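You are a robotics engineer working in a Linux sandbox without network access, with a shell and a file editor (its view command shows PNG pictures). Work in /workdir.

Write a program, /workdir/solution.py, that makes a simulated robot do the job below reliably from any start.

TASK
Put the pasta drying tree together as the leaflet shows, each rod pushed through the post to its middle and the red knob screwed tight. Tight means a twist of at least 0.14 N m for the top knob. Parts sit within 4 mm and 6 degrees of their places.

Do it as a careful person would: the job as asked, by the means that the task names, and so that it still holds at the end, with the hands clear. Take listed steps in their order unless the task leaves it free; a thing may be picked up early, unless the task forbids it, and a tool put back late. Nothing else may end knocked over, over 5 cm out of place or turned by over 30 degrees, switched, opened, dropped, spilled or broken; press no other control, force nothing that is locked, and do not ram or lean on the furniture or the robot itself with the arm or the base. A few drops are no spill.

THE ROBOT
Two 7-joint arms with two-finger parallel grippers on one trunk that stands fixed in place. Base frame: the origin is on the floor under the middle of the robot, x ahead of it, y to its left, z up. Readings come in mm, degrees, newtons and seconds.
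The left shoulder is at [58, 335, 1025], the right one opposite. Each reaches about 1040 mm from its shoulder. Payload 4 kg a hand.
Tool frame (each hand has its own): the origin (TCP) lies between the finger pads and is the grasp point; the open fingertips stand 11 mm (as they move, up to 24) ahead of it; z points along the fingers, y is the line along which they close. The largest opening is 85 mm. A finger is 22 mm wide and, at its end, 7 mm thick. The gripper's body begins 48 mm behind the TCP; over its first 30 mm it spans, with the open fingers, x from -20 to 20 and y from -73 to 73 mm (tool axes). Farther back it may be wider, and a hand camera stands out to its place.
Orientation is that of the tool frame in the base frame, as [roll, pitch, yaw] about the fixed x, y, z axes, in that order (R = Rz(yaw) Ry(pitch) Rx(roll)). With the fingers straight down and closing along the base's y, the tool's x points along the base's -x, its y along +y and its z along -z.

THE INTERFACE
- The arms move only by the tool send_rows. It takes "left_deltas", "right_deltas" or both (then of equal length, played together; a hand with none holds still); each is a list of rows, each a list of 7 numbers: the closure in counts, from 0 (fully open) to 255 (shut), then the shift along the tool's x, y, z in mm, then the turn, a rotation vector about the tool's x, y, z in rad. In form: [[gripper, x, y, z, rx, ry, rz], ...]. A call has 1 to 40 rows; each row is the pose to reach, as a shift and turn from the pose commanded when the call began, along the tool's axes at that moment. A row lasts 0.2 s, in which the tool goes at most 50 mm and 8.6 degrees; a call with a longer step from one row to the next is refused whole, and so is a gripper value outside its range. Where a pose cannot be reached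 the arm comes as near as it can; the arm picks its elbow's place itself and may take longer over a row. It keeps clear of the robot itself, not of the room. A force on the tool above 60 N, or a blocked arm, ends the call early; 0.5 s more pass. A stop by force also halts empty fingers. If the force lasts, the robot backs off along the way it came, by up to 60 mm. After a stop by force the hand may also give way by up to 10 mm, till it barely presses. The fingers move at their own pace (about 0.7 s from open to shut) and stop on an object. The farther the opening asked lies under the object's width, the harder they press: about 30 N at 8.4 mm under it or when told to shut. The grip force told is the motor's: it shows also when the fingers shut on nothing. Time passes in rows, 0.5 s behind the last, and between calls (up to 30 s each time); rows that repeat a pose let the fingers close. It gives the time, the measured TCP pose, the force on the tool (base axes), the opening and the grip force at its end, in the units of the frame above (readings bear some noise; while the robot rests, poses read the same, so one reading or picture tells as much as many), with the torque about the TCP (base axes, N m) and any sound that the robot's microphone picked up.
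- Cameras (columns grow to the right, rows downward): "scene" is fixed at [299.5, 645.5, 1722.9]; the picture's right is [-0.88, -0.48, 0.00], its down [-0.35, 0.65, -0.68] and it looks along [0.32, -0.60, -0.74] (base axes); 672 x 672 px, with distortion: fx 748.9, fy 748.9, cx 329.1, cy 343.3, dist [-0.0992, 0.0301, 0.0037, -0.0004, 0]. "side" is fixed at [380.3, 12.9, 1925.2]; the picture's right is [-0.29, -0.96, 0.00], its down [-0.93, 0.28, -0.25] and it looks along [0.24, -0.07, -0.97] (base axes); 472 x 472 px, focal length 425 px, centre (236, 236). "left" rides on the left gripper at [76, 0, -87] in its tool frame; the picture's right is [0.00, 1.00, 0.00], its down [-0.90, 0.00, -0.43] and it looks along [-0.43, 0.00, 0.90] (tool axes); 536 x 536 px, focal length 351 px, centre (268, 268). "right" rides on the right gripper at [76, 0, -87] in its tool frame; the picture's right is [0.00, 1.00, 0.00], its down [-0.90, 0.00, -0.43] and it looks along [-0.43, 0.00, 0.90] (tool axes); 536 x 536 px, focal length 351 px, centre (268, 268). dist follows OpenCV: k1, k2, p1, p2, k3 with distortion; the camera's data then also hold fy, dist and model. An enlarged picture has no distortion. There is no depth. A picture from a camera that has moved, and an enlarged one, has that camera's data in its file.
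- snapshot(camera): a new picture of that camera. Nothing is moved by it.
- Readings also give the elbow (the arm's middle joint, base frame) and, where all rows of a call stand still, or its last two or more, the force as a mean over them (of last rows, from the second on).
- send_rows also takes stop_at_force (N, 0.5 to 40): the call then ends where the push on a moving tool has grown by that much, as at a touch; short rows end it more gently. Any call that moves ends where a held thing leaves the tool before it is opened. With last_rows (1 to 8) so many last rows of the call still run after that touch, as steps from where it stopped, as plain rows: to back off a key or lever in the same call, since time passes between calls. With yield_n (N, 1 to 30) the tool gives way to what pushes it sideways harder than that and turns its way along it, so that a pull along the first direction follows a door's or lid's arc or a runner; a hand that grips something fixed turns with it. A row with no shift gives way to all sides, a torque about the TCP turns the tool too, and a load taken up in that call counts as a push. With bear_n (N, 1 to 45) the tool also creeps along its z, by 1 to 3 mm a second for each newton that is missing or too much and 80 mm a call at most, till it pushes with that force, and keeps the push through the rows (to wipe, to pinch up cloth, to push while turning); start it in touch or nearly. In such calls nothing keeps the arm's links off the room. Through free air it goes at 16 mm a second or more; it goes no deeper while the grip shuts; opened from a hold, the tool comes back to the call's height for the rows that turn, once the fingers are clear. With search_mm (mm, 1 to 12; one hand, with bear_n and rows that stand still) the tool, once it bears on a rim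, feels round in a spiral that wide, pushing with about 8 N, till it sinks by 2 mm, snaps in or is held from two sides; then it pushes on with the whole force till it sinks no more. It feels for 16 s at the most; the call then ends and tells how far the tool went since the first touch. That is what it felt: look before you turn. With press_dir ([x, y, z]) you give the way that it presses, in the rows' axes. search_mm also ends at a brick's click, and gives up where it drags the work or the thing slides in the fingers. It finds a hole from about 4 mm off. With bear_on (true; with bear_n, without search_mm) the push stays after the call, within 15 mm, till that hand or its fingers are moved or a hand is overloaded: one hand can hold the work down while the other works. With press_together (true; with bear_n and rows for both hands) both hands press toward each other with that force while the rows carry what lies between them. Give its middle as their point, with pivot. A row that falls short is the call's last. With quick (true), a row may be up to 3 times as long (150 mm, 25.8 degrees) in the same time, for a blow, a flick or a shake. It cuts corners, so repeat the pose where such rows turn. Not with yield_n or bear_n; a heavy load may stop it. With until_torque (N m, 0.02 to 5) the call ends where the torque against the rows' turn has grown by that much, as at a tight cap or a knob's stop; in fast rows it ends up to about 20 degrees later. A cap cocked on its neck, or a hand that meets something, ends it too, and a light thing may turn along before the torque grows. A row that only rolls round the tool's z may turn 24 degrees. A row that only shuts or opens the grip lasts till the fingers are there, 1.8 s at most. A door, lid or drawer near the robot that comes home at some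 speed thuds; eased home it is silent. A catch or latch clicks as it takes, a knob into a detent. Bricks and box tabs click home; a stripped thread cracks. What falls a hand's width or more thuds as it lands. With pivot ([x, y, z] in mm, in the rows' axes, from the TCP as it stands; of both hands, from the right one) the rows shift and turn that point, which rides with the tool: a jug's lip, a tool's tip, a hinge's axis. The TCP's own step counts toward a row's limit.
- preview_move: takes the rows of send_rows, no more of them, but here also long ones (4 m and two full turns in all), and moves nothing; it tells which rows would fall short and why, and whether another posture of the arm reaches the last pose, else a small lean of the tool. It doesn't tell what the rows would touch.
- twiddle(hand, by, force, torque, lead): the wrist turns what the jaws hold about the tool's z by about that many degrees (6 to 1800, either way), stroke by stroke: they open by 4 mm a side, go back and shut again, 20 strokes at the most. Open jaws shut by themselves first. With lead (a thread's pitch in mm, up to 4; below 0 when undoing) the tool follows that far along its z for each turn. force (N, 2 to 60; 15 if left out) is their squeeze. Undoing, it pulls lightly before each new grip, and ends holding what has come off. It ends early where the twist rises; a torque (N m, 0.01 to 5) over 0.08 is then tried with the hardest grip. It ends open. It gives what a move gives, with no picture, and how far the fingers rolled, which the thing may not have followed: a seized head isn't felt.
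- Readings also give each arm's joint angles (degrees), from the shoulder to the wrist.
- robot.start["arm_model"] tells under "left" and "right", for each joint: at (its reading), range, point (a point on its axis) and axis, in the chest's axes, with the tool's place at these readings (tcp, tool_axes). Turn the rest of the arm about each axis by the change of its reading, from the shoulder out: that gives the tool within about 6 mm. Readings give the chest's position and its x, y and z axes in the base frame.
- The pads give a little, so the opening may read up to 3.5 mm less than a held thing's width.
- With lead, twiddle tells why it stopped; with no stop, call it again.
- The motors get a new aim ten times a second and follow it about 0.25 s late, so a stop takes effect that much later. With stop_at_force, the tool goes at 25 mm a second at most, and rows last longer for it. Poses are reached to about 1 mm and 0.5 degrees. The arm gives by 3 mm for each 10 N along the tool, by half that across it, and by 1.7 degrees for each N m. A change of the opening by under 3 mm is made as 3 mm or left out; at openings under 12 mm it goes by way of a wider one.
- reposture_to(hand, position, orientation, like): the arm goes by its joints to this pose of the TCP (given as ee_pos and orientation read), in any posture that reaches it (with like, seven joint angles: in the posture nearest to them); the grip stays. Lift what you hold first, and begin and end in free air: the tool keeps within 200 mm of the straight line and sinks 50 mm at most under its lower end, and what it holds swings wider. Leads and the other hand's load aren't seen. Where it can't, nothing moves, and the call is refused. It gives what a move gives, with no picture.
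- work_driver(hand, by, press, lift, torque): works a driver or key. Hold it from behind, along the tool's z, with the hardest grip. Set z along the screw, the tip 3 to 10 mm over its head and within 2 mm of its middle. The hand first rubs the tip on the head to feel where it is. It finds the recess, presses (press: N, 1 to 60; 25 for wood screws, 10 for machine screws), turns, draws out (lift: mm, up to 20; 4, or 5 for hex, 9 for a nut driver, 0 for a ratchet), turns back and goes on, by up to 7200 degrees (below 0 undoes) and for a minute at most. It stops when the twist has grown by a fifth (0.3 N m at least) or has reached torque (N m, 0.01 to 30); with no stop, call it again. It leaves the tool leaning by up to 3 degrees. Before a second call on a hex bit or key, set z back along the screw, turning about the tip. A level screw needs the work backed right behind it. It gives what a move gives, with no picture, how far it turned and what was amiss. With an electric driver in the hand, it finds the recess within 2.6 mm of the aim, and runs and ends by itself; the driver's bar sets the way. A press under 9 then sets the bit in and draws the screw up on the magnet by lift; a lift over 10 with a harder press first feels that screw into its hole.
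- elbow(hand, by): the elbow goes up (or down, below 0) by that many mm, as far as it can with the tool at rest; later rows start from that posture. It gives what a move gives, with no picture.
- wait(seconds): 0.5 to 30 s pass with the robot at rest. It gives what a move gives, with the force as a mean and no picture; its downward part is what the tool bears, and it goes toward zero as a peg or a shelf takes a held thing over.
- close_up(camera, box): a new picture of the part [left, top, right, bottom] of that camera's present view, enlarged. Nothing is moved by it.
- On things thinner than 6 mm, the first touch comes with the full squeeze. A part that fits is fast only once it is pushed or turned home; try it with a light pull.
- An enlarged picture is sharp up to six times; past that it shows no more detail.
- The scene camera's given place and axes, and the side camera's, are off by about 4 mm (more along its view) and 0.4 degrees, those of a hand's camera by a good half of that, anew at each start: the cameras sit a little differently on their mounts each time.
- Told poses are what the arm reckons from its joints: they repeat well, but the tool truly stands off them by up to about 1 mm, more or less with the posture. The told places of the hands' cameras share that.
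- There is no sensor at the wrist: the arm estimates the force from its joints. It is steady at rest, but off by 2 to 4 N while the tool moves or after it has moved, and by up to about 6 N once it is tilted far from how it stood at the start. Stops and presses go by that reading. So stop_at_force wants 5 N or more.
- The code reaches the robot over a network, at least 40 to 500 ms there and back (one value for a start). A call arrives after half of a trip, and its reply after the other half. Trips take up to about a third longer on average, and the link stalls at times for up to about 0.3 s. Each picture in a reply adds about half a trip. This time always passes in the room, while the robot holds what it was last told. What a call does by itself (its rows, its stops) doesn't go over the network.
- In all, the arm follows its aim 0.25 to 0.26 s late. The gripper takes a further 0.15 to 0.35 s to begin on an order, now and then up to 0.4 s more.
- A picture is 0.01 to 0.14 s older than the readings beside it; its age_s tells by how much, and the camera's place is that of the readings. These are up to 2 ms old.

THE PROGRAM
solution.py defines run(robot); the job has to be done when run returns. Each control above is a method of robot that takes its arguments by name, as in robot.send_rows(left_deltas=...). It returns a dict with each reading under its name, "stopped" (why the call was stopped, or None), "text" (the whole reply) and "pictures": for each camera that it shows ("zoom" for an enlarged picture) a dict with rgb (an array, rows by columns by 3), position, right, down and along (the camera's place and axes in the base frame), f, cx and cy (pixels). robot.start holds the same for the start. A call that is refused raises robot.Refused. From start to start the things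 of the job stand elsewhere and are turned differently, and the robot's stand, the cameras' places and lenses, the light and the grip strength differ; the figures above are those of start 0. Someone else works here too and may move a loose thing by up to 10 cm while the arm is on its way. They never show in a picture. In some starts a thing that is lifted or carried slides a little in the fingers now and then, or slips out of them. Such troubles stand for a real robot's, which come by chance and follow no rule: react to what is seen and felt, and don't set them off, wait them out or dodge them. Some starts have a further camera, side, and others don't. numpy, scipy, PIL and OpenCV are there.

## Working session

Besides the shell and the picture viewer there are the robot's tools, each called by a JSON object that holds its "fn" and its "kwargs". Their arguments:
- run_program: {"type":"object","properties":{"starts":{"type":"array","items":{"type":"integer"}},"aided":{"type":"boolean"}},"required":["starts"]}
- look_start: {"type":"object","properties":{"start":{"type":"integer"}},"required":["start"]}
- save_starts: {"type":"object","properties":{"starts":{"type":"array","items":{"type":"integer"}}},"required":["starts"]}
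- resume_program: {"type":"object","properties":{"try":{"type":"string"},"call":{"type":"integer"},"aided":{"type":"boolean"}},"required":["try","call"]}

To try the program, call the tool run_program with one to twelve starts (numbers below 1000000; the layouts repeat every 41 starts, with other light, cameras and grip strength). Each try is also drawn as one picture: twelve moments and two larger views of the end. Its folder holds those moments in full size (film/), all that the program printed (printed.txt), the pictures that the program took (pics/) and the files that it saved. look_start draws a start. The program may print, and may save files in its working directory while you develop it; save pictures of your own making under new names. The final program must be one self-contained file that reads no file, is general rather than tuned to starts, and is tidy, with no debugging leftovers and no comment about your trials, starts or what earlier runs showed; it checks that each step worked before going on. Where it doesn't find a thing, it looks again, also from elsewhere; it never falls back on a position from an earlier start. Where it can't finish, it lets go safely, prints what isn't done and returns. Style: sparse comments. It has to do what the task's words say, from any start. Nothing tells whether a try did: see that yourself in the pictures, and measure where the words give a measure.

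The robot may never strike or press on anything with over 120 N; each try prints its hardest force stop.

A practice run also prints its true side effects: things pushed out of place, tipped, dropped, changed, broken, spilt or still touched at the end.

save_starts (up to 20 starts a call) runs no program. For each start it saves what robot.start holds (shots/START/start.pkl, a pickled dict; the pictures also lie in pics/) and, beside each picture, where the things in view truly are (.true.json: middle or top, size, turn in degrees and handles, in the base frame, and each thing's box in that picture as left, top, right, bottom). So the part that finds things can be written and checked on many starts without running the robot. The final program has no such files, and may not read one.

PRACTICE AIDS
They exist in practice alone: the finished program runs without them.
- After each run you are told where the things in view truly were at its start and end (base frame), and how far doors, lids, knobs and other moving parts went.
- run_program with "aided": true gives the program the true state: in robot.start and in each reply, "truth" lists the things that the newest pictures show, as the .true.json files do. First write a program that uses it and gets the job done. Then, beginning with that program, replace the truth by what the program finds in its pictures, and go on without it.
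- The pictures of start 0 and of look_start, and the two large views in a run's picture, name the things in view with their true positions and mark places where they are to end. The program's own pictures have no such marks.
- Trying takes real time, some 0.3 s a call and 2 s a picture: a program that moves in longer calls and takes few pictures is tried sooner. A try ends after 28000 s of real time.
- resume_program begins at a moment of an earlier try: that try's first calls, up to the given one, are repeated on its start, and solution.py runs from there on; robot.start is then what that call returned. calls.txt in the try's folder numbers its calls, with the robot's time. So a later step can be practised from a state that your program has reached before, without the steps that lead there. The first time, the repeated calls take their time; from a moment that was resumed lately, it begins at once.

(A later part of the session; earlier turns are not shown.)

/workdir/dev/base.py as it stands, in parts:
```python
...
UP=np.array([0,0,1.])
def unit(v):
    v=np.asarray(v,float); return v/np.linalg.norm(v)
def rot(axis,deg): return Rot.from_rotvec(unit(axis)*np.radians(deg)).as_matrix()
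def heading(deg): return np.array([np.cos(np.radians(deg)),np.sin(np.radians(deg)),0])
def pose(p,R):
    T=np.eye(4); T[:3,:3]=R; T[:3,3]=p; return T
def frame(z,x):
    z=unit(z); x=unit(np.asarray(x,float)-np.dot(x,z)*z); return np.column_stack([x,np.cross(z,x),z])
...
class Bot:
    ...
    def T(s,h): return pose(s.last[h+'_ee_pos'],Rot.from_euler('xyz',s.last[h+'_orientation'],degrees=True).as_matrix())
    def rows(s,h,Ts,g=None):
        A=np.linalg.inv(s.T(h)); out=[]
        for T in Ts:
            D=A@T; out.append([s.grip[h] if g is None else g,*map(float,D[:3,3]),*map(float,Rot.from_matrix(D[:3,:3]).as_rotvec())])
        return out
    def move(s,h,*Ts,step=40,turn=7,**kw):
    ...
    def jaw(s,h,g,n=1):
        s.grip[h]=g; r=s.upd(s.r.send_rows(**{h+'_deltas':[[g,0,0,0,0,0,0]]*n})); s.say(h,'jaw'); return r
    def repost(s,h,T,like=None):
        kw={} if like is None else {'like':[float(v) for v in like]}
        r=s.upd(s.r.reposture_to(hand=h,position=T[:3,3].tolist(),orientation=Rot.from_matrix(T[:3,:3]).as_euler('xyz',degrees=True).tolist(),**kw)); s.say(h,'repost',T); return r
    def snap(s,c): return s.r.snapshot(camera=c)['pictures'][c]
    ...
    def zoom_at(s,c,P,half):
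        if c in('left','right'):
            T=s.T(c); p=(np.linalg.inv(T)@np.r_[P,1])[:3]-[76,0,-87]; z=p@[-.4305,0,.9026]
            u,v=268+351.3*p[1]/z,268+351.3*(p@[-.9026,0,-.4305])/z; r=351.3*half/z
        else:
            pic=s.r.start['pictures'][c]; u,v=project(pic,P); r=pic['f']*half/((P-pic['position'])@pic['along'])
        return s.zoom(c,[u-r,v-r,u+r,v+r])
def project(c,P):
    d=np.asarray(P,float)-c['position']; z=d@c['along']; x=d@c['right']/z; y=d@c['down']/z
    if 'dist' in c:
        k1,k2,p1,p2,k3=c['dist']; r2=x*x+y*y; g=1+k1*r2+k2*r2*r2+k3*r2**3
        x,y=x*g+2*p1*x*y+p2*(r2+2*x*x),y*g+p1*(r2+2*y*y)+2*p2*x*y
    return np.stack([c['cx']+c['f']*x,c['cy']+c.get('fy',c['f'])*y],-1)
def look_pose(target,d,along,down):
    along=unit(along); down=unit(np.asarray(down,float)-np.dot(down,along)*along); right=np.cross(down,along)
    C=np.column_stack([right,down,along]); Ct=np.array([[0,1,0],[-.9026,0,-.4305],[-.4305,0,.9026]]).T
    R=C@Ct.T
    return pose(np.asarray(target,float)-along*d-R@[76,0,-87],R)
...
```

View /workdir/pics/a.png

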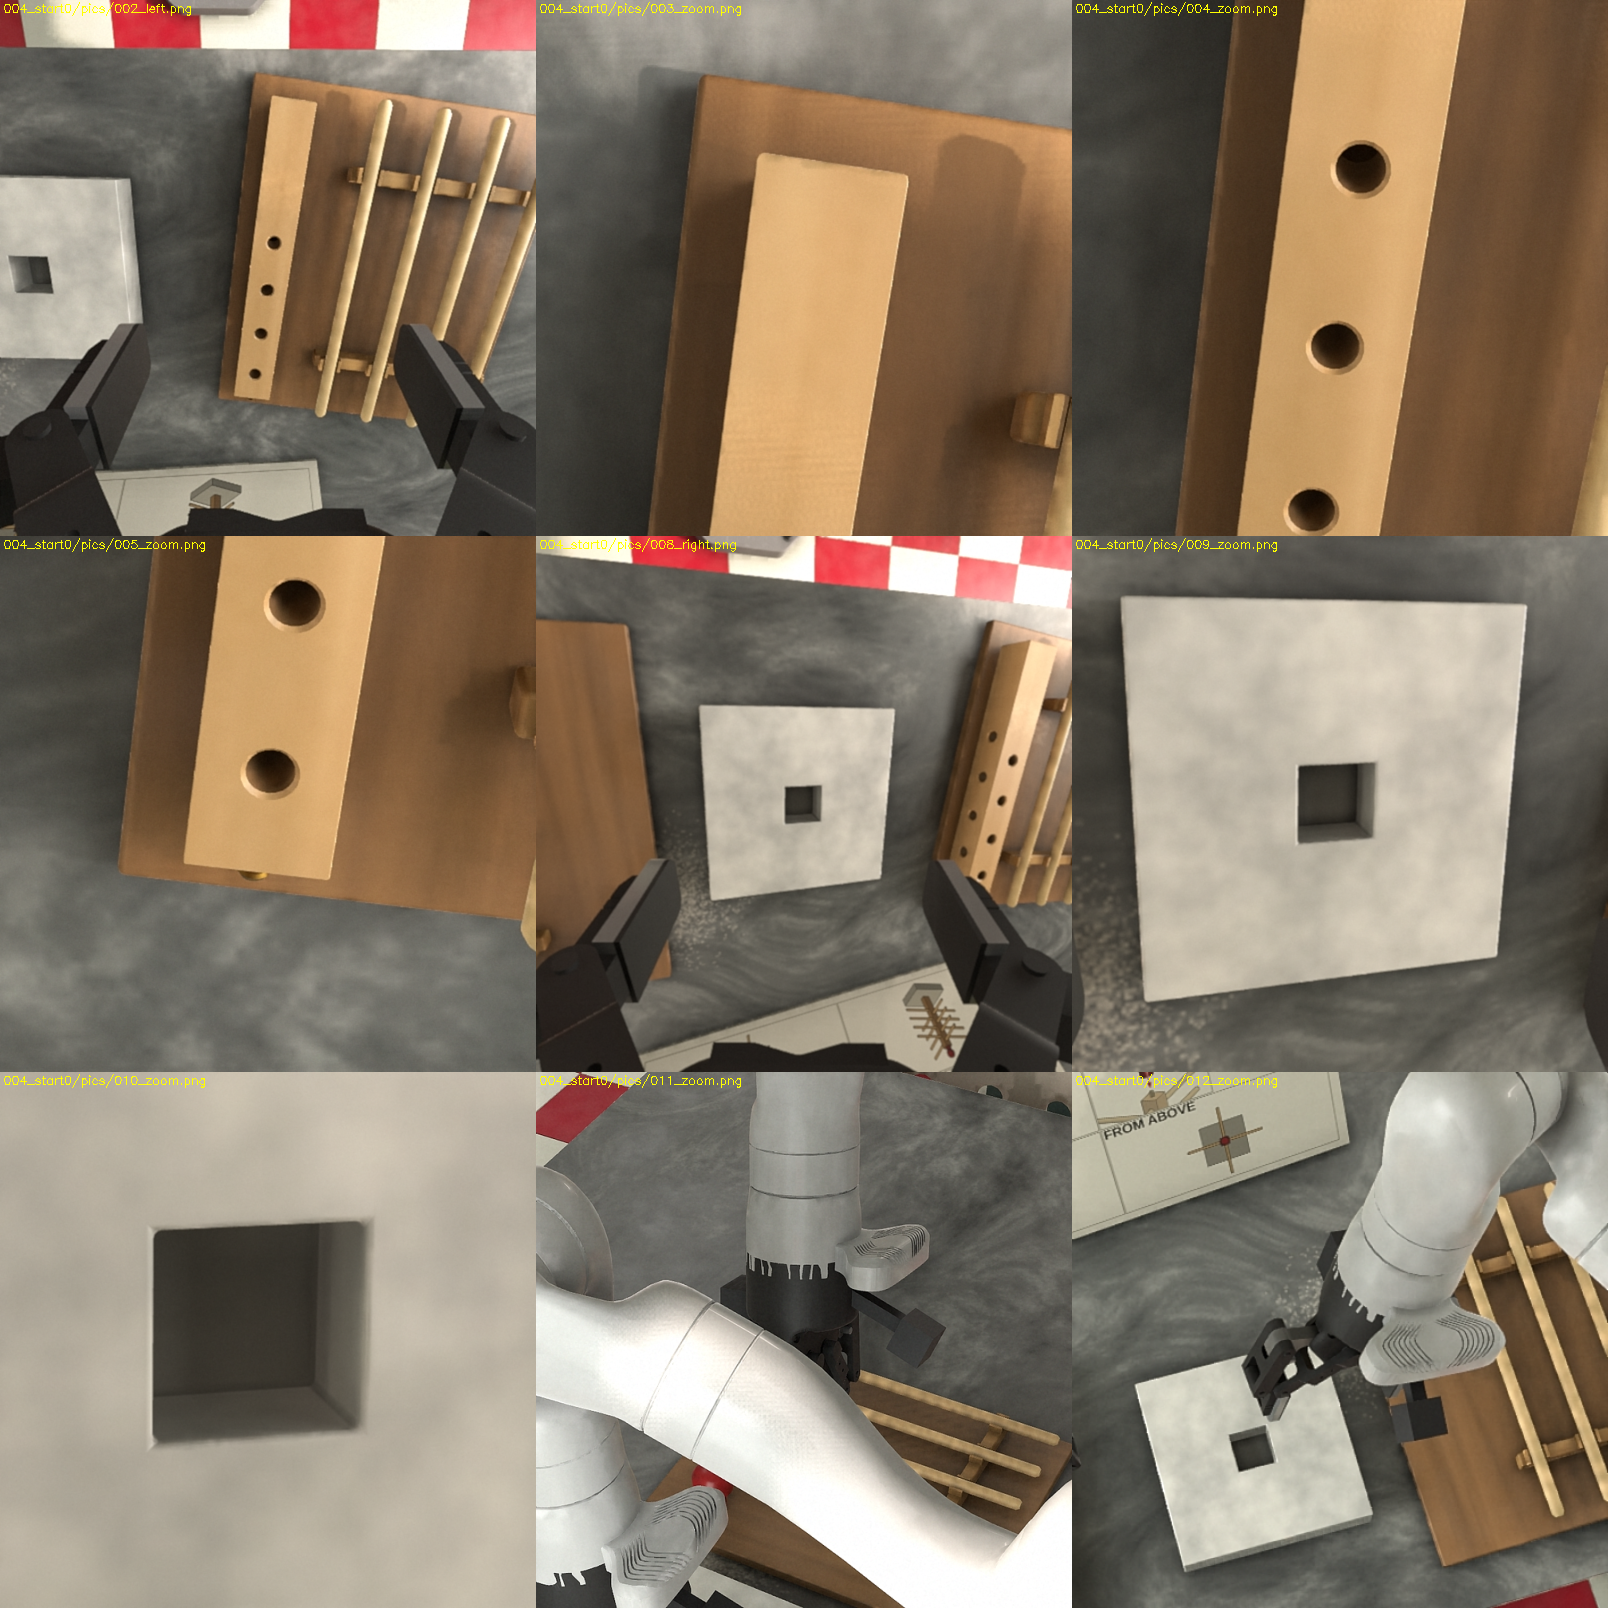

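```bash
cd /workdir; cat >> dev/base.py <<'E'
def load(path):
    import json
    c=json.load(open(path[:-4]+'.json')); c={k:(np.array(v) if isinstance(v,list) else v) for k,v in c.items()}
    c['rgb']=cv2.imread(path)[...,::-1].copy(); return c
def rectify(c,O,U,V,ur,vr,res):
    u=np.arange(ur[0],ur[1],res); v=np.arange(vr[0],vr[1],res)
    P=np.asarray(O,float)+u[None,:,None]*np.asarray(U,float)+v[:,None,None]*np.asarray(V,float)
    uv=project(c,P).astype(np.float32)-0.5
    return cv2.remap(c['rgb'],uv[...,0],uv[...,1],cv2.INTER_LINEAR)
def grid(im,ur,vr,res,step):
    im=im[...,::-1].copy(); ov=im.copy()
    for u in np.arange(np.ceil(ur[0]/step)*step,ur[1],step):
        x=int(round((u-ur[0])/res)); cv2.line(ov,(x,0),(x,im.shape[0]),(255,255,0) if u else (0,0,255)); cv2.putText(im,str(int(u)),(x+1,10),0,.35,(0,255,0)); cv2.putText(ov,str(int(u)),(x+1,10),0,.35,(0,255,0))
    for v in np.arange(np.ceil(vr[0]/step)*step,vr[1],step):
        y=int(round((v-vr[0])/res)); cv2.line(ov,(0,y),(im.shape[1],y),(255,255,0) if v else (0,0,255)); cv2.putText(im,str(int(v)),(1,y-1),0,.35,(0,255,0)); cv2.putText(ov,str(int(v)),(1,y-1),0,.35,(0,255,0))
    return cv2.addWeighted(im,.65,ov,.35,0)
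E
cat > solution.py <<'E'
import sys,os; sys.path.insert(0,'/workdir/dev')
from base import *
def run(robot):
    b=Bot(robot)
    TL=pose([560,200,950],frame([0,0,-1],[-1,0,0]))
    b.move('left',TL)
    b.repost('right',look_pose([560,200,1030],450,[0,1,0],[0,0,-1]))
    b.snap('right'); b.zoom_at('right',np.array([560,200,1050]),150)
    b.jaw('left',255); b.zoom_at('right',np.array([560,200,1000]),100); b.snap('left')
    b.move('left',pose([560,200,950],frame([0,0,-1],[0,-1,0])))
    b.zoom_at('right',np.array([560,200,1050]),150)
    b.jaw('left',0); b.zoom_at('right',np.array([560,200,1050]),150)
    for g in (60,100,130,160,180,200,215,225): b.jaw('left',g)
    b.zoom_at('right',np.array([560,200,1000]),100)
    b.move('left',pose([480,400,1050],frame([0,0,-1],[-1,0,0])))
    b.move('right',look_pose([788,-235,770],200,[1,0.3,-.35],[0,0,-1]))
    b.snap('right'); b.zoom_at('right',np.array([788,-235,770]),40)
E
```

```text
(no output)
```

{"fn": "run_program", "kwargs": {"starts": [0], "aided": true}}

```text
start 0: the program crashed; ended at 4 s after 2 calls; force stops 0; side effects: none; picture: runs/005_start0/film.png
truly, at the start (base frame, mm): marble foot middle [676.0, -66.0, 755.0], turned 89.0 degrees; drilled post middle [670.0, 135.0, 766.0], turned -97.0 degrees; drying rod middle [696.0, 336.0, 769.0], turned -97.0 degrees; drying rod middle [690.0, 292.0, 769.0], turned -97.0 degrees; drying rod middle [684.0, 247.0, 769.0], turned -97.0 degrees; drying rod middle [678.0, 202.0, 769.0], turned -97.0 degrees; drying rod middle [691.0, -425.0, 769.0], turned -90.0 degrees; drying rod middle [690.0, -380.0, 769.0], turned -90.0 degrees; drying rod middle [690.0, -335.0, 769.0], turned -90.0 degrees; drying rod middle [690.0, -290.0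, 769.0], turned -90.0 degrees; top knob middle [788.0, -235.0, 770.0], turned 163.0 degrees; rod board middle [690.0, -320.0, 755.0], turned -90.0 degrees
truly, at the end (base frame, mm): marble foot middle [676.0, -66.0, 755.0], turned 89.0 degrees; drilled post middle [670.0, 135.0, 766.0], turned -97.0 degrees; drying rod middle [696.0, 336.0, 769.0], turned -97.0 degrees; drying rod middle [690.0, 292.0, 769.0], turned -97.0 degrees; drying rod middle [684.0, 247.0, 769.0], turned -97.0 degrees; drying rod middle [678.0, 202.0, 769.0], turned -97.0 degrees; drying rod middle [691.0, -425.0, 769.0], turned -90.0 degrees; drying rod middle [690.0, -380.0, 769.0], turned -90.0 degrees; drying rod middle [690.0, -335.0, 769.0], turned -90.0 degrees; drying rod middle [690.0, -290.0, 769.0], turned -90.0 degrees; top knob middle [788.0, -235.0, 770.0], turned 163.0 degrees; post board middle [682.0, 232.0, 755.0], turned -97.0 degrees; rod board middle [690.0, -320.0, 755.0], turned -90.0 degrees
move left t=3.7 p=[559.6 201.  950.5] err=[1.19 0.  ] F=[-1.5 -0.5  0.8] M=[ 0.17 -0.25  0.07] gap=85.3 gf=0.1 q=[  38   36   40   81  -24   71 -175] stop=None
     ["left joints allow a turn about the tool's z of: [360.0, -20.0]"]
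Traceback (most recent call last):
  File "solution.py", line 7, in run
    b.repost('right',look_pose([560,200,1030],450,[0,1,0],[0,0,-1]))
    ~~~~~~~~^^^^^^^^^^^^^^^^^^^^^^^^^^^^^^^^^^^^^^^^^^^^^^^^^^^^^^^^
  File "/workdir/dev/base.py", line 50, in repost
    r=s.upd(s.r.reposture_to(hand=h,position=T[:3,3].tolist(),orientation=Rot.from_matrix(T[:3,:3]).as_euler('xyz',degrees=True).tolist(),**kw)); s.say(h,'repost',T); return r
            ~~~~~~~~~~~~~~~~^^^^^^^^^^^^^^^^^^^^^^^^^^^^^^^^^^^^^^^^^^^^^^^^^^^^^^^^^^^^^^^^^^^^^^^^^^^^^^^^^^^^^^^^^^^^^^^^^^^^^^^^^^^^^^^^^^^
Refused: it found no way there; nothing moved
```

```bash
cd /workdir; cat > dev/k0.py <<'E'
import sys; sys.path.insert(0,'dev')
from base import *
for s in (0,5,12):
  st=pickle.load(open(f'shots/{s}/start.pkl','rb'))
  print(st['chest position'],st['chest axes'])
  for h in ('left','right'):
    m=st['arm_model'][h]; T=np.eye(4)
    P=[];A=[]
    for i in range(7):
        p=np.array(m['point'][i]); a=np.array(m['axis'][i])
        P.append((T@np.r_[p,1])[:3]); A.append(T[:3,:3]@a)
        R=rot(a,-m['at'][i]); T=T@pose(p-R@p,R)
    print(h); print(np.round(P,1).tolist()); print(np.round(A,2).tolist()); print((T@np.r_[m['tcp'],1])[:3], np.round(T[:3,:3]@np.array(m['tool_axes']).T,2).tolist())
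E
python3 dev/k0.py
```

```text
[-0.2, -0.2, 1024.6] [[1.0, 0.0, 0.0], [0.0, 1.0, 0.0], [0.0, 0.0, 1.0]]
left
[[60.0, 330.0, -128.4], [60.0, 335.4, -0.0], [60.0, 341.8, 210.4], [59.9, 335.4, 420.7], [59.9, 329.0, 629.2], [59.8, 328.8, 735.2], [59.9, 328.6, 902.7]]
[[0.0, 0.0, -1.0], [-0.0, 1.0, 0.0], [-0.0, -0.0, 1.0], [0.0, 1.0, -0.0], [-0.0, 0.0, 1.0], [0.0, 1.0, -0.0], [-0.0, 0.0, 1.0]]
[  59.91  328.61 1044.66] [[-1.0, -0.0, -0.0], [0.0, -1.0, 0.0], [-0.0, 0.0, 1.0]]
right
[[60.0, -330.0, -128.4], [59.9, -335.4, 0.0], [60.0, -341.8, 210.4], [59.9, -335.4, 420.8], [59.9, -329.0, 629.3], [59.9, -328.9, 735.2], [59.9, -328.7, 902.6]]
[[0.0, 0.0, 1.0], [-0.0, 1.0, 0.0], [0.0, 0.0, -1.0], [0.0, 1.0, 0.0], [0.0, 0.0, -1.0], [0.0, 1.0, 0.0], [0.0, 0.0, -1.0]]
[  59.92 -328.74 1044.73] [[-1.0, -0.0, -0.0], [0.0, -1.0, -0.0], [-0.0, -0.0, 1.0]]
[-0.2, 0.2, 1024.7] [[1.0, 0.0, 0.0], [0.0, 1.0, 0.0], [0.0, 0.0, 1.0]]
left
[[60.0, 330.0, -128.4], [60.0, 335.4, 0.0], [60.0, 341.8, 210.4], [60.0, 335.4, 420.8], [60.0, 329.0, 629.2], [60.0, 328.8, 735.2], [60.0, 328.6, 902.7]]
[[0.0, 0.0, -1.0], [0.0, 1.0, 0.0], [0.0, -0.0, 1.0], [0.0, 1.0, 0.0], [0.0, 0.0, 1.0], [0.0, 1.0, -0.0], [0.0, 0.0, 1.0]]
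[  59.98  328.62 1044.67] [[-1.0, -0.0, 0.0], [0.0, -1.0, 0.0], [0.0, 0.0, 1.0]]
right
[[60.0, -330.0, -128.4], [60.0, -335.4, 0.0], [60.0, -341.7, 210.4], [59.9, -335.4, 420.8], [60.0, -329.1, 629.3], [60.0, -328.9, 735.2], [60.0, -328.7, 902.6]]
[[0.0, 0.0, 1.0], [-0.0, 1.0, 0.0], [0.0, 0.0, -1.0], [0.0, 1.0, 0.0], [0.0, 0.0, -1.0], [0.0, 1.0, -0.0], [0.0, 0.0, -1.0]]
[  60.02 -328.63 1044.72] [[-1.0, -0.0, -0.0], [0.0, -1.0, -0.0], [-0.0, -0.0, 1.0]]
[0.0, 0.3, 1024.7] [[1.0, 0.0, 0.0], [0.0, 1.0, 0.0], [0.0, 0.0, 1.0]]
left
[[60.0, 330.0, -128.4], [60.0, 335.3, 0.0], [60.0, 341.7, 210.4], [59.9, 335.3, 420.8], [60.0, 328.9, 629.3], [60.0, 328.8, 735.2], [60.0, 328.6, 902.6]]
[[0.0, 0.0, -1.0], [-0.0, 1.0, 0.0], [-0.0, -0.0, 1.0], [-0.0, 1.0, 0.0], [-0.0, -0.0, 1.0], [-0.0, 1.0, 0.0], [0.0, -0.0, 1.0]]
[  59.95  328.63 1044.68] [[-1.0, 0.0, 0.0], [0.0, -1.0, -0.0], [0.0, -0.0, 1.0]]
right
[[60.0, -330.0, -128.4], [60.0, -335.4, 0.0], [60.0, -341.7, 210.4], [60.0, -335.4, 420.8], [60.0, -329.0, 629.2], [60.0, -328.8, 735.1], [60.0, -328.7, 902.5]]
[[0.0, 0.0, 1.0], [-0.0, 1.0, 0.0], [0.0, 0.0, -1.0], [0.0, 1.0, 0.0], [0.0, 0.0, -1.0], [0.0, 1.0, 0.0], [0.0, 0.0, -1.0]]
[  59.97 -328.68 1044.6 ] [[-1.0, -0.0, -0.0], [0.0, -1.0, -0.0], [-0.0, -0.0, 1.0]]
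```

```bash
cd /workdir; cat > dev/t3.py <<'E'
import sys; sys.path.insert(0,'dev')
from base import *
U=heading(-7);V=heading(83)
ims=[]
for n,ur in (('003',(-150,-70)),('004',(-45,35)),('005',(50,130))):
    c=load(f'runs/004_start0/pics/{n}_zoom.png')
    vr=(-25,25); im=rectify(c,[670,135,782],U,V,ur,vr,.15); ims.append(grid(im,ur,vr,.15,5))
a=np.hstack(ims)
c=load('runs/004_start0/pics/010_zoom.png'); r=(-25,25); b1=grid(rectify(c,[676,-66,770],heading(-1),heading(89),r,r,.1),r,r,.1,5)
c=load('runs/004_start0/pics/009_zoom.png'); r=(-100,100); b2=grid(rectify(c,[676,-66,770],heading(-1),heading(89),r,r,.4),r,r,.4,20)
b3=cv2.resize(cv2.imread('runs/004_start0/pics/013_zoom.png'),(500,500))
b=np.hstack([b1,b2,b3]); b=np.pad(b,((0,0),(0,a.shape[1]-b.shape[1]),(0,0)))
cv2.imwrite('pics/a.png',np.vstack([a,b]))
E
python3 dev/t3.py
```

```text
(no output)
```

View /workdir/pics/a.png

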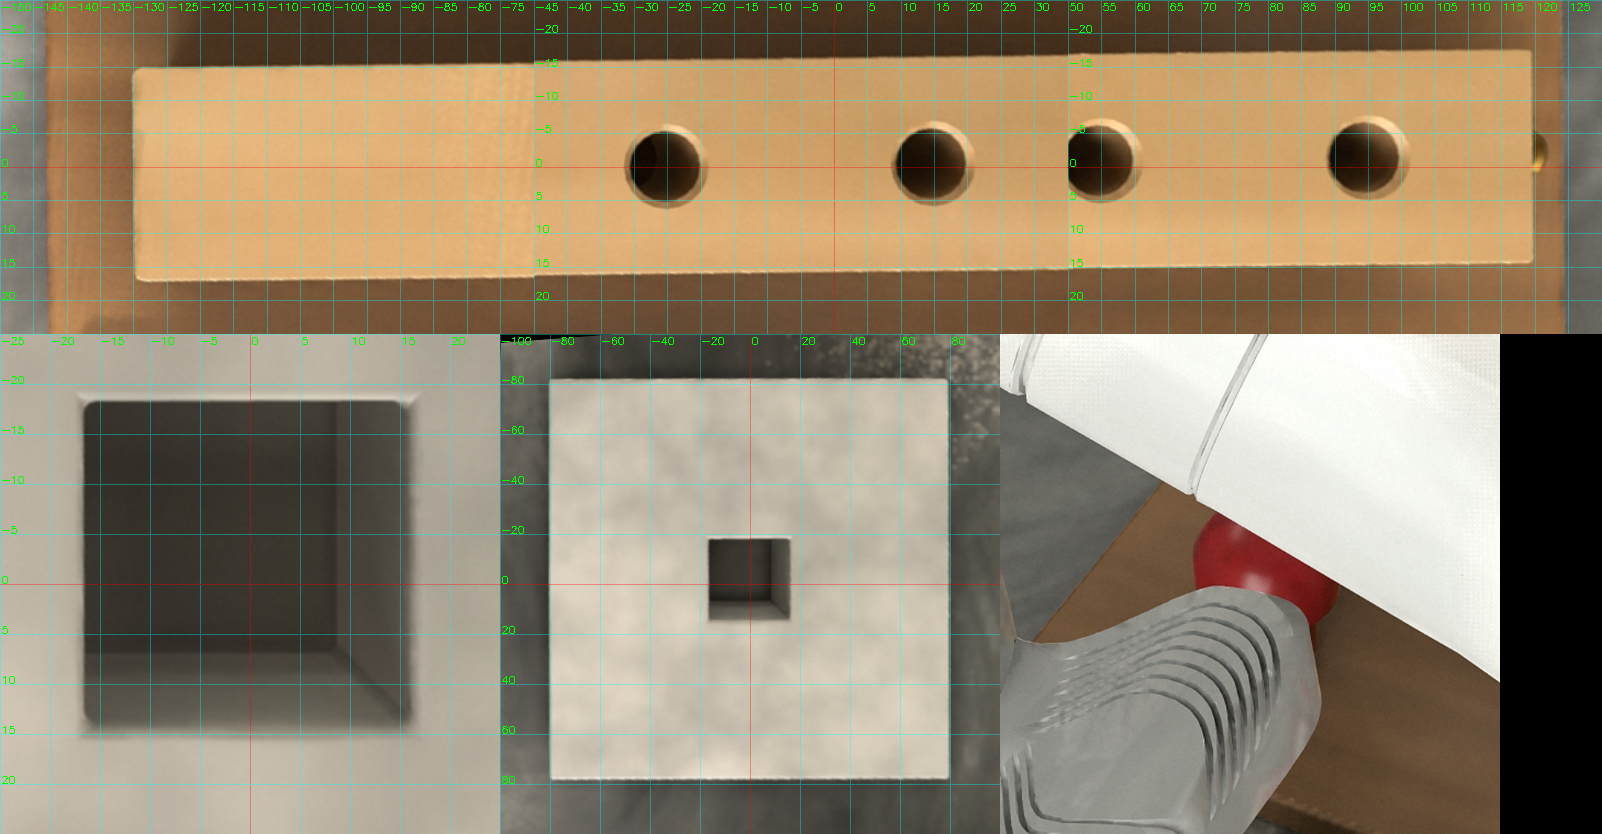

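```bash
cd /workdir; cat >> dev/base.py <<'E'
LIM=np.array([[-175,175],[-126,126],[-175,175],[2,145],[-175,175],[-117,117],[-175,175.]])
SIGN={'left':np.array([-1,1,1,1,1,1,1.]),'right':np.array([1,1,-1,1,-1,1,-1.])}
SH={'left':np.array([60,332,1024.7]),'right':np.array([60,-332,1024.7])}
L1,L2,L3=420.8,314.4,309.5
def ik(h,T,n=72):
    R=T[:3,:3]@np.diag([-1,-1,1.]); W=T[:3,3]-L3*T[:3,2]; d=W-SH[h]; D=np.linalg.norm(d)
    c=(D*D-L1*L1-L2*L2)/(2*L1*L2)
    if abs(c)>=1: return np.zeros((0,7)),np.zeros((0,3))
    q4=np.arccos(c); a=d/D; e1=unit(UP-a[2]*a); e2=np.cross(a,e1)
    psi=np.linspace(-np.pi,np.pi,n,endpoint=False); k=(L1*L1+D*D-L2*L2)/(2*D); r=np.sqrt(L1*L1-k*k)
    E=k*a+r*(np.cos(psi)[:,None]*e1+np.sin(psi)[:,None]*e2)
    u=E/L1; f=(d-E)/L2; y=np.cross(u,f); y/=np.linalg.norm(y,axis=1)[:,None]
    R3=np.stack([np.cross(y,u),y,u],-1); R4=np.stack([np.cross(y,f),y,f],-1)
    def zyz(M): return np.stack([np.arctan2(M[:,1,2],M[:,0,2]),np.arccos(np.clip(M[:,2,2],-1,1)),np.arctan2(M[:,2,1],-M[:,2,0])],-1)
    A=zyz(R3); B=zyz(R4.transpose(0,2,1)@R); out=[]
    flip=lambda X:X*[1,-1,1]+[np.pi,0,np.pi]
    for Bb in (B,flip(B)):
        out.append(np.column_stack([A,np.full(n,q4),Bb]))
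    Q=(np.degrees(np.vstack(out))*SIGN[h]+180)%360-180
    return Q,np.vstack([E,E])+SH[h]
def margin(Q): return np.minimum(Q-LIM[:,0],LIM[:,1]-Q).min(-1)
def best_q(h,T,near=None):
    Q,E=ik(h,T)
    if not len(Q): return None
    sc=np.minimum(margin(Q),35)+0.03*(E[:,2]-1000)-0.05*np.abs(Q[:,[4,6]]).sum(1)
    if near is not None: sc-=0.05*np.abs(Q-near).sum(1)
    return Q[np.argmax(sc)]
def goto(b,h,T):
    q=best_q(h,T); print('like',q); return b.repost(h,T,q)
def stance(p,hd,pitch,roll=0):
    hv=heading(hd); R=frame(hv*np.cos(np.radians(pitch))-UP*np.sin(np.radians(pitch)),hv*np.sin(np.radians(pitch))+UP*np.cos(np.radians(pitch)))
    return pose(p,rot(hv,roll)@R)
def counts(gap): return int(np.clip(round((85-gap)/85*255),0,255))
E
cat > dev/k1.py <<'E'
import sys; sys.path.insert(0,'dev')
from base import *
st=pickle.load(open('shots/0/start.pkl','rb'))
for h in ('left','right'):
    T=pose(st[h+'_ee_pos'],Rot.from_euler('xyz',st[h+'_orientation'],degrees=True).as_matrix())
    Q,E=ik(h,T,360); i=np.abs(Q-st[h+'_joint angles']).sum(1).argmin(); print(Q[i],st[h+'_joint angles'],E[i],st[h+'_elbow'])
print(best_q('right',look_pose([560,200,1030],450,[0,1,0],[0,0,-1])))
for hd in (-90,-60,-30,0):
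  for d in (250,60): print(hd,d,best_q('left',stance(np.array([700,0,900])-d*heading(hd),hd,40)))
print(best_q('left',stance([630,300,775],0,40)),best_q('left',stance([650,135,775],0,90)),best_q('left',stance([676,-66,860],0,0)),best_q('left',stance([676,-66,860],-90,0)))
E
python3 dev/k1.py
cat > solution.py <<'E'
import sys,os; sys.path.insert(0,'/workdir/dev')
from base import *
def run(robot):
    b=Bot(robot)
    goto(b,'left',stance([560,150,950],0,90))
    goto(b,'right',look_pose([560,150,1000],400,[0,1,-.3],[0,0,-1]))
    b.snap('right'); b.zoom_at('right',np.array([560,150,1040]),150)
    for g in (60,100,130,160,180,200,215,225,255): b.jaw('left',g)
    b.zoom_at('right',np.array([560,150,1000]),100); b.snap('left')
    b.move('left',stance([560,150,950],-90,90))
    b.zoom_at('right',np.array([560,150,1040]),150)
    b.jaw('left',0); b.zoom_at('right',np.array([560,150,1040]),150)
    b.move('left',stance([560,300,950],0,90))
    goto(b,'right',look_pose([788,-235,770],230,[1,0.3,-.7],[0,0,-1]))
    b.snap('right'); b.zoom_at('right',np.array([788,-235,770]),40)
E
```

```text
[ -20.05   24.54   26.42   78.01  -10.82   79.93 -133.71] [-19.7, 24.0, 27.3, 78.5, -10.9, 80.1, -133.1] [ 224.2   391.93 1407.48] [222.1, 393.9, 1408.0]
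[-37.96  34.58 -80.7   88.38  34.15  86.08 136.45] [-36.1, 36.2, -78.9, 87.0, 35.5, 85.9, 136.7] [ 248.27 -478.9  1371.18] [249.9, -482.0, 1368.1]
[-36.91  83.04 -47.42  88.53 119.97 -79.32 -32.51]
-90 250 [-31.35  69.98 -54.12  51.91  -0.28  74.57  93.97]
-90 60 [-16.77  68.38 -54.94  57.95   0.08  58.31  82.89]
-60 250 [-53.38  55.24 -66.53 113.42  10.16  14.89  61.38]
-60 60 [-21.03  54.01 -51.79  95.05  -1.25  11.27  57.69]
-30 250 [ 13.24  24.92 -11.38 144.34   2.95 -38.47   5.48]
-30 60 [ 19.91  37.01  -8.2  109.95  -1.66 -16.56   7.63]
0 250 [106.76  50.37  64.12 121.13   1.12   4.32 -66.05]
0 60 [ 75.28  52.84  52.84  99.26 -36.42   5.26 -15.38]
[  5.49  51.22   0.   127.61  -5.59 -48.84   0.15] [ 18.46  57.54   0.    64.34   0.    58.12 -18.46] [ 52.4   71.66   0.    89.23 -53.96 -78.48  15.35] [  6.07  80.32  -4.9   58.44  87.97 -81.83 -40.84]
```

{"fn": "run_program", "kwargs": {"starts": [0], "aided": true}}

```text
start 0: the program crashed; ended at 7 s after 2 calls; force stops 0; side effects: none; picture: runs/006_start0/film.png
truly, at the start (base frame, mm): marble foot middle [676.0, -66.0, 755.0], turned 89.0 degrees; drilled post middle [670.0, 135.0, 766.0], turned -97.0 degrees; drying rod middle [696.0, 336.0, 769.0], turned -97.0 degrees; drying rod middle [690.0, 292.0, 769.0], turned -97.0 degrees; drying rod middle [684.0, 247.0, 769.0], turned -97.0 degrees; drying rod middle [678.0, 202.0, 769.0], turned -97.0 degrees; drying rod middle [691.0, -425.0, 769.0], turned -90.0 degrees; drying rod middle [690.0, -380.0, 769.0], turned -90.0 degrees; drying rod middle [690.0, -335.0, 769.0], turned -90.0 degrees; drying rod middle [690.0, -290.0, 769.0], turned -90.0 degrees; top knob middle [788.0, -235.0, 770.0], turned 163.0 degrees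; rod board middle [690.0, -320.0, 755.0], turned -90.0 degrees
truly, at the end (base frame, mm): marble foot middle [676.0, -66.0, 755.0], turned 89.0 degrees; drilled post middle [670.0, 135.0, 766.0], turned -97.0 degrees; drying rod middle [696.0, 336.0, 769.0], turned -97.0 degrees; drying rod middle [690.0, 292.0, 769.0], turned -97.0 degrees; drying rod middle [684.0, 247.0, 769.0], turned -97.0 degrees; drying rod middle [678.0, 202.0, 769.0], turned -97.0 degrees; drying rod middle [691.0, -425.0, 769.0], turned -90.0 degrees; drying rod middle [690.0, -380.0, 769.0], turned -90.0 degrees; drying rod middle [690.0, -335.0, 769.0], turned -90.0 degrees; drying rod middle [690.0, -290.0, 769.0], turned -90.0 degrees; top knob middle [788.0, -235.0, 770.0], turned 163.0 degrees; post board middle [682.0, 232.0, 755.0], turned -97.0 degrees; rod board middle [690.0, -320.0, 755.0], turned -90.0 degrees
like [ 20.    34.5    0.    76.37   0.    69.13 -20.  ]
repost left t=6.6 p=[559.9 149.5 950.1] err=[0.52 0.22] F=[-0.1 -0.8  1.8] M=[ 0.19  0.07 -0.07] gap=85.3 gf=0.1 q=[ 19  34  -1  76   1  69 -20] stop=None
like [-33.09  59.91 -35.27  92.95 112.8  -80.27 -38.99]
Traceback (most recent call last):
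  File "solution.py", line 6, in run
    goto(b,'right',look_pose([560,150,1000],400,[0,1,-.3],[0,0,-1]))
    ~~~~^^^^^^^^^^^^^^^^^^^^^^^^^^^^^^^^^^^^^^^^^^^^^^^^^^^^^^^^^^^^
  File "/workdir/dev/base.py", line 116, in goto
    q=best_q(h,T); print('like',q); return b.repost(h,T,q)
                                           ~~~~~~~~^^^^^^^
  File "/workdir/dev/base.py", line 50, in repost
    r=s.upd(s.r.reposture_to(hand=h,position=T[:3,3].tolist(),orientation=Rot.from_matrix(T[:3,:3]).as_euler('xyz',degrees=True).tolist(),**kw)); s.say(h,'repost',T); return r
            ~~~~~~~~~~~~~~~~^^^^^^^^^^^^^^^^^^^^^^^^^^^^^^^^^^^^^^^^^^^^^^^^^^^^^^^^^^^^^^^^^^^^^^^^^^^^^^^^^^^^^^^^^^^^^^^^^^^^^^^^^^^^^^^^^^^
Refused: it found no way there; nothing moved
```

```bash
cd /workdir; cat >> dev/base.py <<'E'
def fk(h,q):
    a=np.radians(np.asarray(q,float)*SIGN[h]); Z=lambda t:rot(UP,np.degrees(t)); Y=lambda t:rot([0,1,0],np.degrees(t))
    R=Z(a[0])@Y(a[1])@Z(a[2]); E=SH[h]+L1*R[:,2]; R=R@Y(a[3]); W=E+L2*R[:,2]; R=R@Z(a[4])@Y(a[5])@Z(a[6])
    return pose(W+L3*R[:,2],R@np.diag([-1,-1,1.]))
def goto(b,h,T,q=None):
    q0=np.array(b.last[h+'_joint angles'])
    if q is None: q=best_q(h,T,q0)
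    print('like',q, 'lowest',min(fk(h,q0+(q-q0)*t)[2,3] for t in np.linspace(0,1,20)))
    n=int(np.ceil(np.abs(q-q0).max()/70))
    for i in range(1,n):
        qi=q0+(q-q0)*i/n; b.repost(h,fk(h,qi),qi)
    return b.repost(h,T,q)
E
sed -i 's/^/ /;s/^ //' solution.py
```

```text
(no output)
```

{"fn": "run_program", "kwargs": {"starts": [0], "aided": true}}

```text
start 0: the program crashed; ended at 11 s after 4 calls; force stops 0; side effects: none; picture: runs/007_start0/film.png
truly, at the start (base frame, mm): marble foot middle [676.0, -66.0, 755.0], turned 89.0 degrees; drilled post middle [670.0, 135.0, 766.0], turned -97.0 degrees; drying rod middle [696.0, 336.0, 769.0], turned -97.0 degrees; drying rod middle [690.0, 292.0, 769.0], turned -97.0 degrees; drying rod middle [684.0, 247.0, 769.0], turned -97.0 degrees; drying rod middle [678.0, 202.0, 769.0], turned -97.0 degrees; drying rod middle [691.0, -425.0, 769.0], turned -90.0 degrees; drying rod middle [690.0, -380.0, 769.0], turned -90.0 degrees; drying rod middle [690.0, -335.0, 769.0], turned -90.0 degrees; drying rod middle [690.0, -290.0, 769.0], turned -90.0 degrees; top knob middle [788.0, -235.0, 770.0], turned 163.0 degrees; rod board middle [690.0, -320.0, 755.0], turned -90.0 degrees
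truly, at the end (base frame, mm): marble foot middle [676.0, -66.0, 755.0], turned 89.0 degrees; drilled post middle [670.0, 135.0, 766.0], turned -97.0 degrees; drying rod middle [696.0, 336.0, 769.0], turned -97.0 degrees; drying rod middle [690.0, 292.0, 769.0], turned -97.0 degrees; drying rod middle [684.0, 247.0, 769.0], turned -97.0 degrees; drying rod middle [678.0, 202.0, 769.0], turned -97.0 degrees; drying rod middle [691.0, -425.0, 769.0], turned -90.0 degrees; drying rod middle [690.0, -380.0, 769.0], turned -90.0 degrees; drying rod middle [690.0, -335.0, 769.0], turned -90.0 degrees; drying rod middle [690.0, -290.0, 769.0], turned -90.0 degrees; top knob middle [788.0, -235.0, 770.0], turned 163.0 degrees; post board middle [682.0, 232.0, 755.0], turned -97.0 degrees; rod board middle [690.0, -320.0, 755.0], turned -90.0 degrees
like [ 29.1   35.23  15.99  76.37  -9.75  69.73 -12.52] lowest 950.0000000000002
repost left t=3.8 p=[557.  407.2 999.6] err=[0.38 0.12] F=[-1.  -1.1  0. ] M=[ 0.13 -0.02  0.02] gap=85.3 gf=0.1 q=[  5  29  22  78 -10  75 -72] stop=None
repost left t=7.6 p=[559.6 149.3 949.5] err=[0.95 0.3 ] F=[0.8 0.  0.9] M=[ 0.14  0.14 -0.05] gap=85.3 gf=0.1 q=[ 28  35  15  77  -9  69 -13] stop=None
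like [-35.86  61.79 -40.57  92.95 -63.99  76.53 139.28] lowest 997.5585001478901
repost right t=10.8 p=[ 404.2 -148.6 1017.4] err=[0.51 0.25] F=[-1.8 -1.8  1.2] M=[ 0.23  0.1  -0.42] gap=85.3 gf=0.2 q=[-36  51 -60  89 -13  81 138] stop=None
Traceback (most recent call last):
  File "solution.py", line 6, in run
    goto(b,'right',look_pose([560,150,1000],400,[0,1,-.3],[0,0,-1]))
    ~~~~^^^^^^^^^^^^^^^^^^^^^^^^^^^^^^^^^^^^^^^^^^^^^^^^^^^^^^^^^^^^
  File "/workdir/dev/base.py", line 132, in goto
    return b.repost(h,T,q)
           ~~~~~~~~^^^^^^^
  File "/workdir/dev/base.py", line 50, in repost
    r=s.upd(s.r.reposture_to(hand=h,position=T[:3,3].tolist(),orientation=Rot.from_matrix(T[:3,:3]).as_euler('xyz',degrees=True).tolist(),**kw)); s.say(h,'repost',T); return r
            ~~~~~~~~~~~~~~~~^^^^^^^^^^^^^^^^^^^^^^^^^^^^^^^^^^^^^^^^^^^^^^^^^^^^^^^^^^^^^^^^^^^^^^^^^^^^^^^^^^^^^^^^^^^^^^^^^^^^^^^^^^^^^^^^^^^
Refused: it found no way there; nothing moved
```

```bash
cd /workdir; cat > solution.py <<'E'
import sys,os; sys.path.insert(0,'/workdir/dev')
from base import *
def run(robot):
    b=Bot(robot)
    goto(b,'left',stance([560,150,950],0,90))
    T=look_pose([560,150,1000],400,[0,1,-.3],[0,0,-1]); print(T)
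    print(robot.preview_move(right_deltas=b.rows('right',[T]))['text'])
    for p in (80,60,40,20,0,-8):
        try: b.repost('right',stance(T[:3,3],90,p))
        except robot.Refused as e: print(p,e)
    b.move('right',T)
    b.snap('right'); b.zoom_at('right',np.array([560,150,1040]),150)
    for g in (60,100,130,160,180,200,215,225,255): b.jaw('left',g)
    b.zoom_at('right',np.array([560,150,1000]),100); b.snap('left')
    b.move('left',stance([560,150,950],-90,90))
    b.zoom_at('right',np.array([560,150,1040]),150)
    b.jaw('left',0); b.zoom_at('right',np.array([560,150,1040]),150)
    b.move('left',stance([560,300,950],0,90))
    b.move('right',look_pose([788,-235,770],230,[1,0.3,-.7],[0,0,-1]))
    b.snap('right'); b.zoom_at('right',np.array([788,-235,770]),40)
E
```

```text
(no output)
```

{"fn": "run_program", "kwargs": {"starts": [0], "aided": true}}

```text
start 0: the program ran to its end; ended at 43 s after 31 calls; force stops 0; side effects: pasta rod is still touched; picture: runs/008_start0/film.png
truly, at the start (base frame, mm): marble foot middle [676.0, -66.0, 755.0], turned 89.0 degrees; drilled post middle [670.0, 135.0, 766.0], turned -97.0 degrees; drying rod middle [696.0, 336.0, 769.0], turned -97.0 degrees; drying rod middle [690.0, 292.0, 769.0], turned -97.0 degrees; drying rod middle [684.0, 247.0, 769.0], turned -97.0 degrees; drying rod middle [678.0, 202.0, 769.0], turned -97.0 degrees; drying rod middle [691.0, -425.0, 769.0], turned -90.0 degrees; drying rod middle [690.0, -380.0, 769.0], turned -90.0 degrees; drying rod middle [690.0, -335.0, 769.0], turned -90.0 degrees; drying rod middle [690.0, -290.0, 769.0], turned -90.0 degrees; top knob middle [788.0, -235.0, 770.0], turned 163.0 degrees; rod board middle [690.0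, -320.0, 755.0], turned -90.0 degrees
truly, at the end (base frame, mm): marble foot middle [676.0, -66.0, 755.0], turned 89.0 degrees; drilled post middle [670.0, 135.0, 766.0], turned -97.0 degrees; drying rod middle [696.0, 336.0, 769.0], turned -97.0 degrees; drying rod middle [690.0, 292.0, 769.0], turned -97.0 degrees; drying rod middle [684.0, 247.0, 769.0], turned -97.0 degrees; drying rod middle [678.0, 202.0, 769.0], turned -97.0 degrees; drying rod middle [691.0, -425.0, 769.0], turned -90.0 degrees; drying rod middle [690.0, -380.0, 769.0], turned -90.0 degrees; drying rod middle [690.0, -335.0, 769.0], turned -90.0 degrees; drying rod middle [686.0, -292.0, 799.0], turned -92.0 degrees; top knob middle [788.0, -235.0, 770.0], turned 163.0 degrees; rod board middle [690.0, -320.0, 755.0], turned -90.0 degrees; post board middle [682.0, 232.0, 755.0], turned -97.0 degrees; leaflet middle [1008.0, -14.0, 873.0], turned -86.0 degrees
  35  15  77  -9  69 -13] stop=None
     ["left joints allow a turn about the tool's z of: [230.0, -200.0]"]
jaw left t=23.8 p=[559.9 149.8 949.8] err= F=[-0.7 -1.2  1.3] M=[ 0.24 -0.04  0.  ] gap=41.2 gf=0.1 q=[ 28  35  15  77  -9  69 -13] stop=None
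     ["left joints allow a turn about the tool's z of: [230.0, -200.0]"]
jaw left t=24.9 p=[559.9 149.8 949.8] err= F=[-1.  -1.1  1.3] M=[ 0.22 -0.07  0.  ] gap=31.2 gf=0.1 q=[ 28  35  15  77  -9  69 -13] stop=None
     ["left joints allow a turn about the tool's z of: [230.0, -200.0]"]
jaw left t=25.9 p=[559.9 149.8 949.8] err= F=[-0.8 -1.1  1.3] M=[ 0.22 -0.04  0.01] gap=25.2 gf=0.0 q=[ 28  35  15  77  -9  69 -13] stop=None
     ["left joints allow a turn about the tool's z of: [230.0, -200.0]"]
jaw left t=27.0 p=[559.9 149.8 949.8] err= F=[-0.8 -1.1  1.3] M=[ 0.22 -0.04  0.  ] gap=18.3 gf=0.0 q=[ 28  35  15  77  -9  69 -13] stop=None
     ["left joints allow a turn about the tool's z of: [230.0, -200.0]"]
jaw left t=28.2 p=[559.9 149.8 949.8] err= F=[-0.6 -1.   1.4] M=[ 0.22 -0.01  0.  ] gap=13.2 gf=0.1 q=[ 28  35  15  77  -9  69 -13] stop=None
     ["left joints allow a turn about the tool's z of: [230.0, -200.0]"]
jaw left t=29.4 p=[559.9 149.8 949.8] err= F=[-0.8 -0.9  1.3] M=[ 0.21 -0.04  0.01] gap=10.4 gf=0.0 q=[ 28  35  15  77  -9  69 -13] stop=None
     ["left joints allow a turn about the tool's z of: [230.0, -200.0]"]
jaw left t=30.6 p=[559.9 149.8 949.8] err= F=[-0.9 -1.   1.3] M=[ 0.21 -0.04  0.01] gap=0.0 gf=21.6 q=[ 28  35  15  77  -9  69 -13] stop=None
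     ["left joints allow a turn about the tool's z of: [230.0, -200.0]"]
move left t=34.0 p=[560.4 150.  950.4] err=[0.57 0.22] F=[-1.8 -1.9  2.1] M=[ 0.31 -0.15  0.  ] gap=0.0 gf=21.6 q=[15 35 -8 76  5 69 66] stop=None
     ["left joints allow a turn about the tool's z of: [140.0, -280.0]"]
jaw left t=35.8 p=[560.4 150.1 950.2] err= F=[-2.1 -2.5  2.4] M=[ 0.39 -0.2  -0.01] gap=84.8 gf=0.1 q=[15 35 -8 76  5 70 66] stop=None
     ["left joints allow a turn about the tool's z of: [140.0, -280.0]"]
move left t=39.1 p=[559.3 300.2 949. ] err=[1.24 0.24] F=[-1.5 -3.   3. ] M=[ 0.55 -0.31 -0.02] gap=84.8 gf=0.0 q=[13 31 15 84 -9 66  4] stop=None
     ["left joints allow a turn about the tool's z of: [230.0, -220.0]"]
move right t=42.8 p=[ 677.1 -269.   811.9] err=[1.78 0.44] F=[-1.5 -0.9  5.1] M=[-0.46  0.38 -0.34] gap=85.3 gf=0.0 q=[   3   71   10  123 -162   98  175] stop=None
     ["right joints allow a turn about the tool's z of: [360.0, -30.0]"]
```

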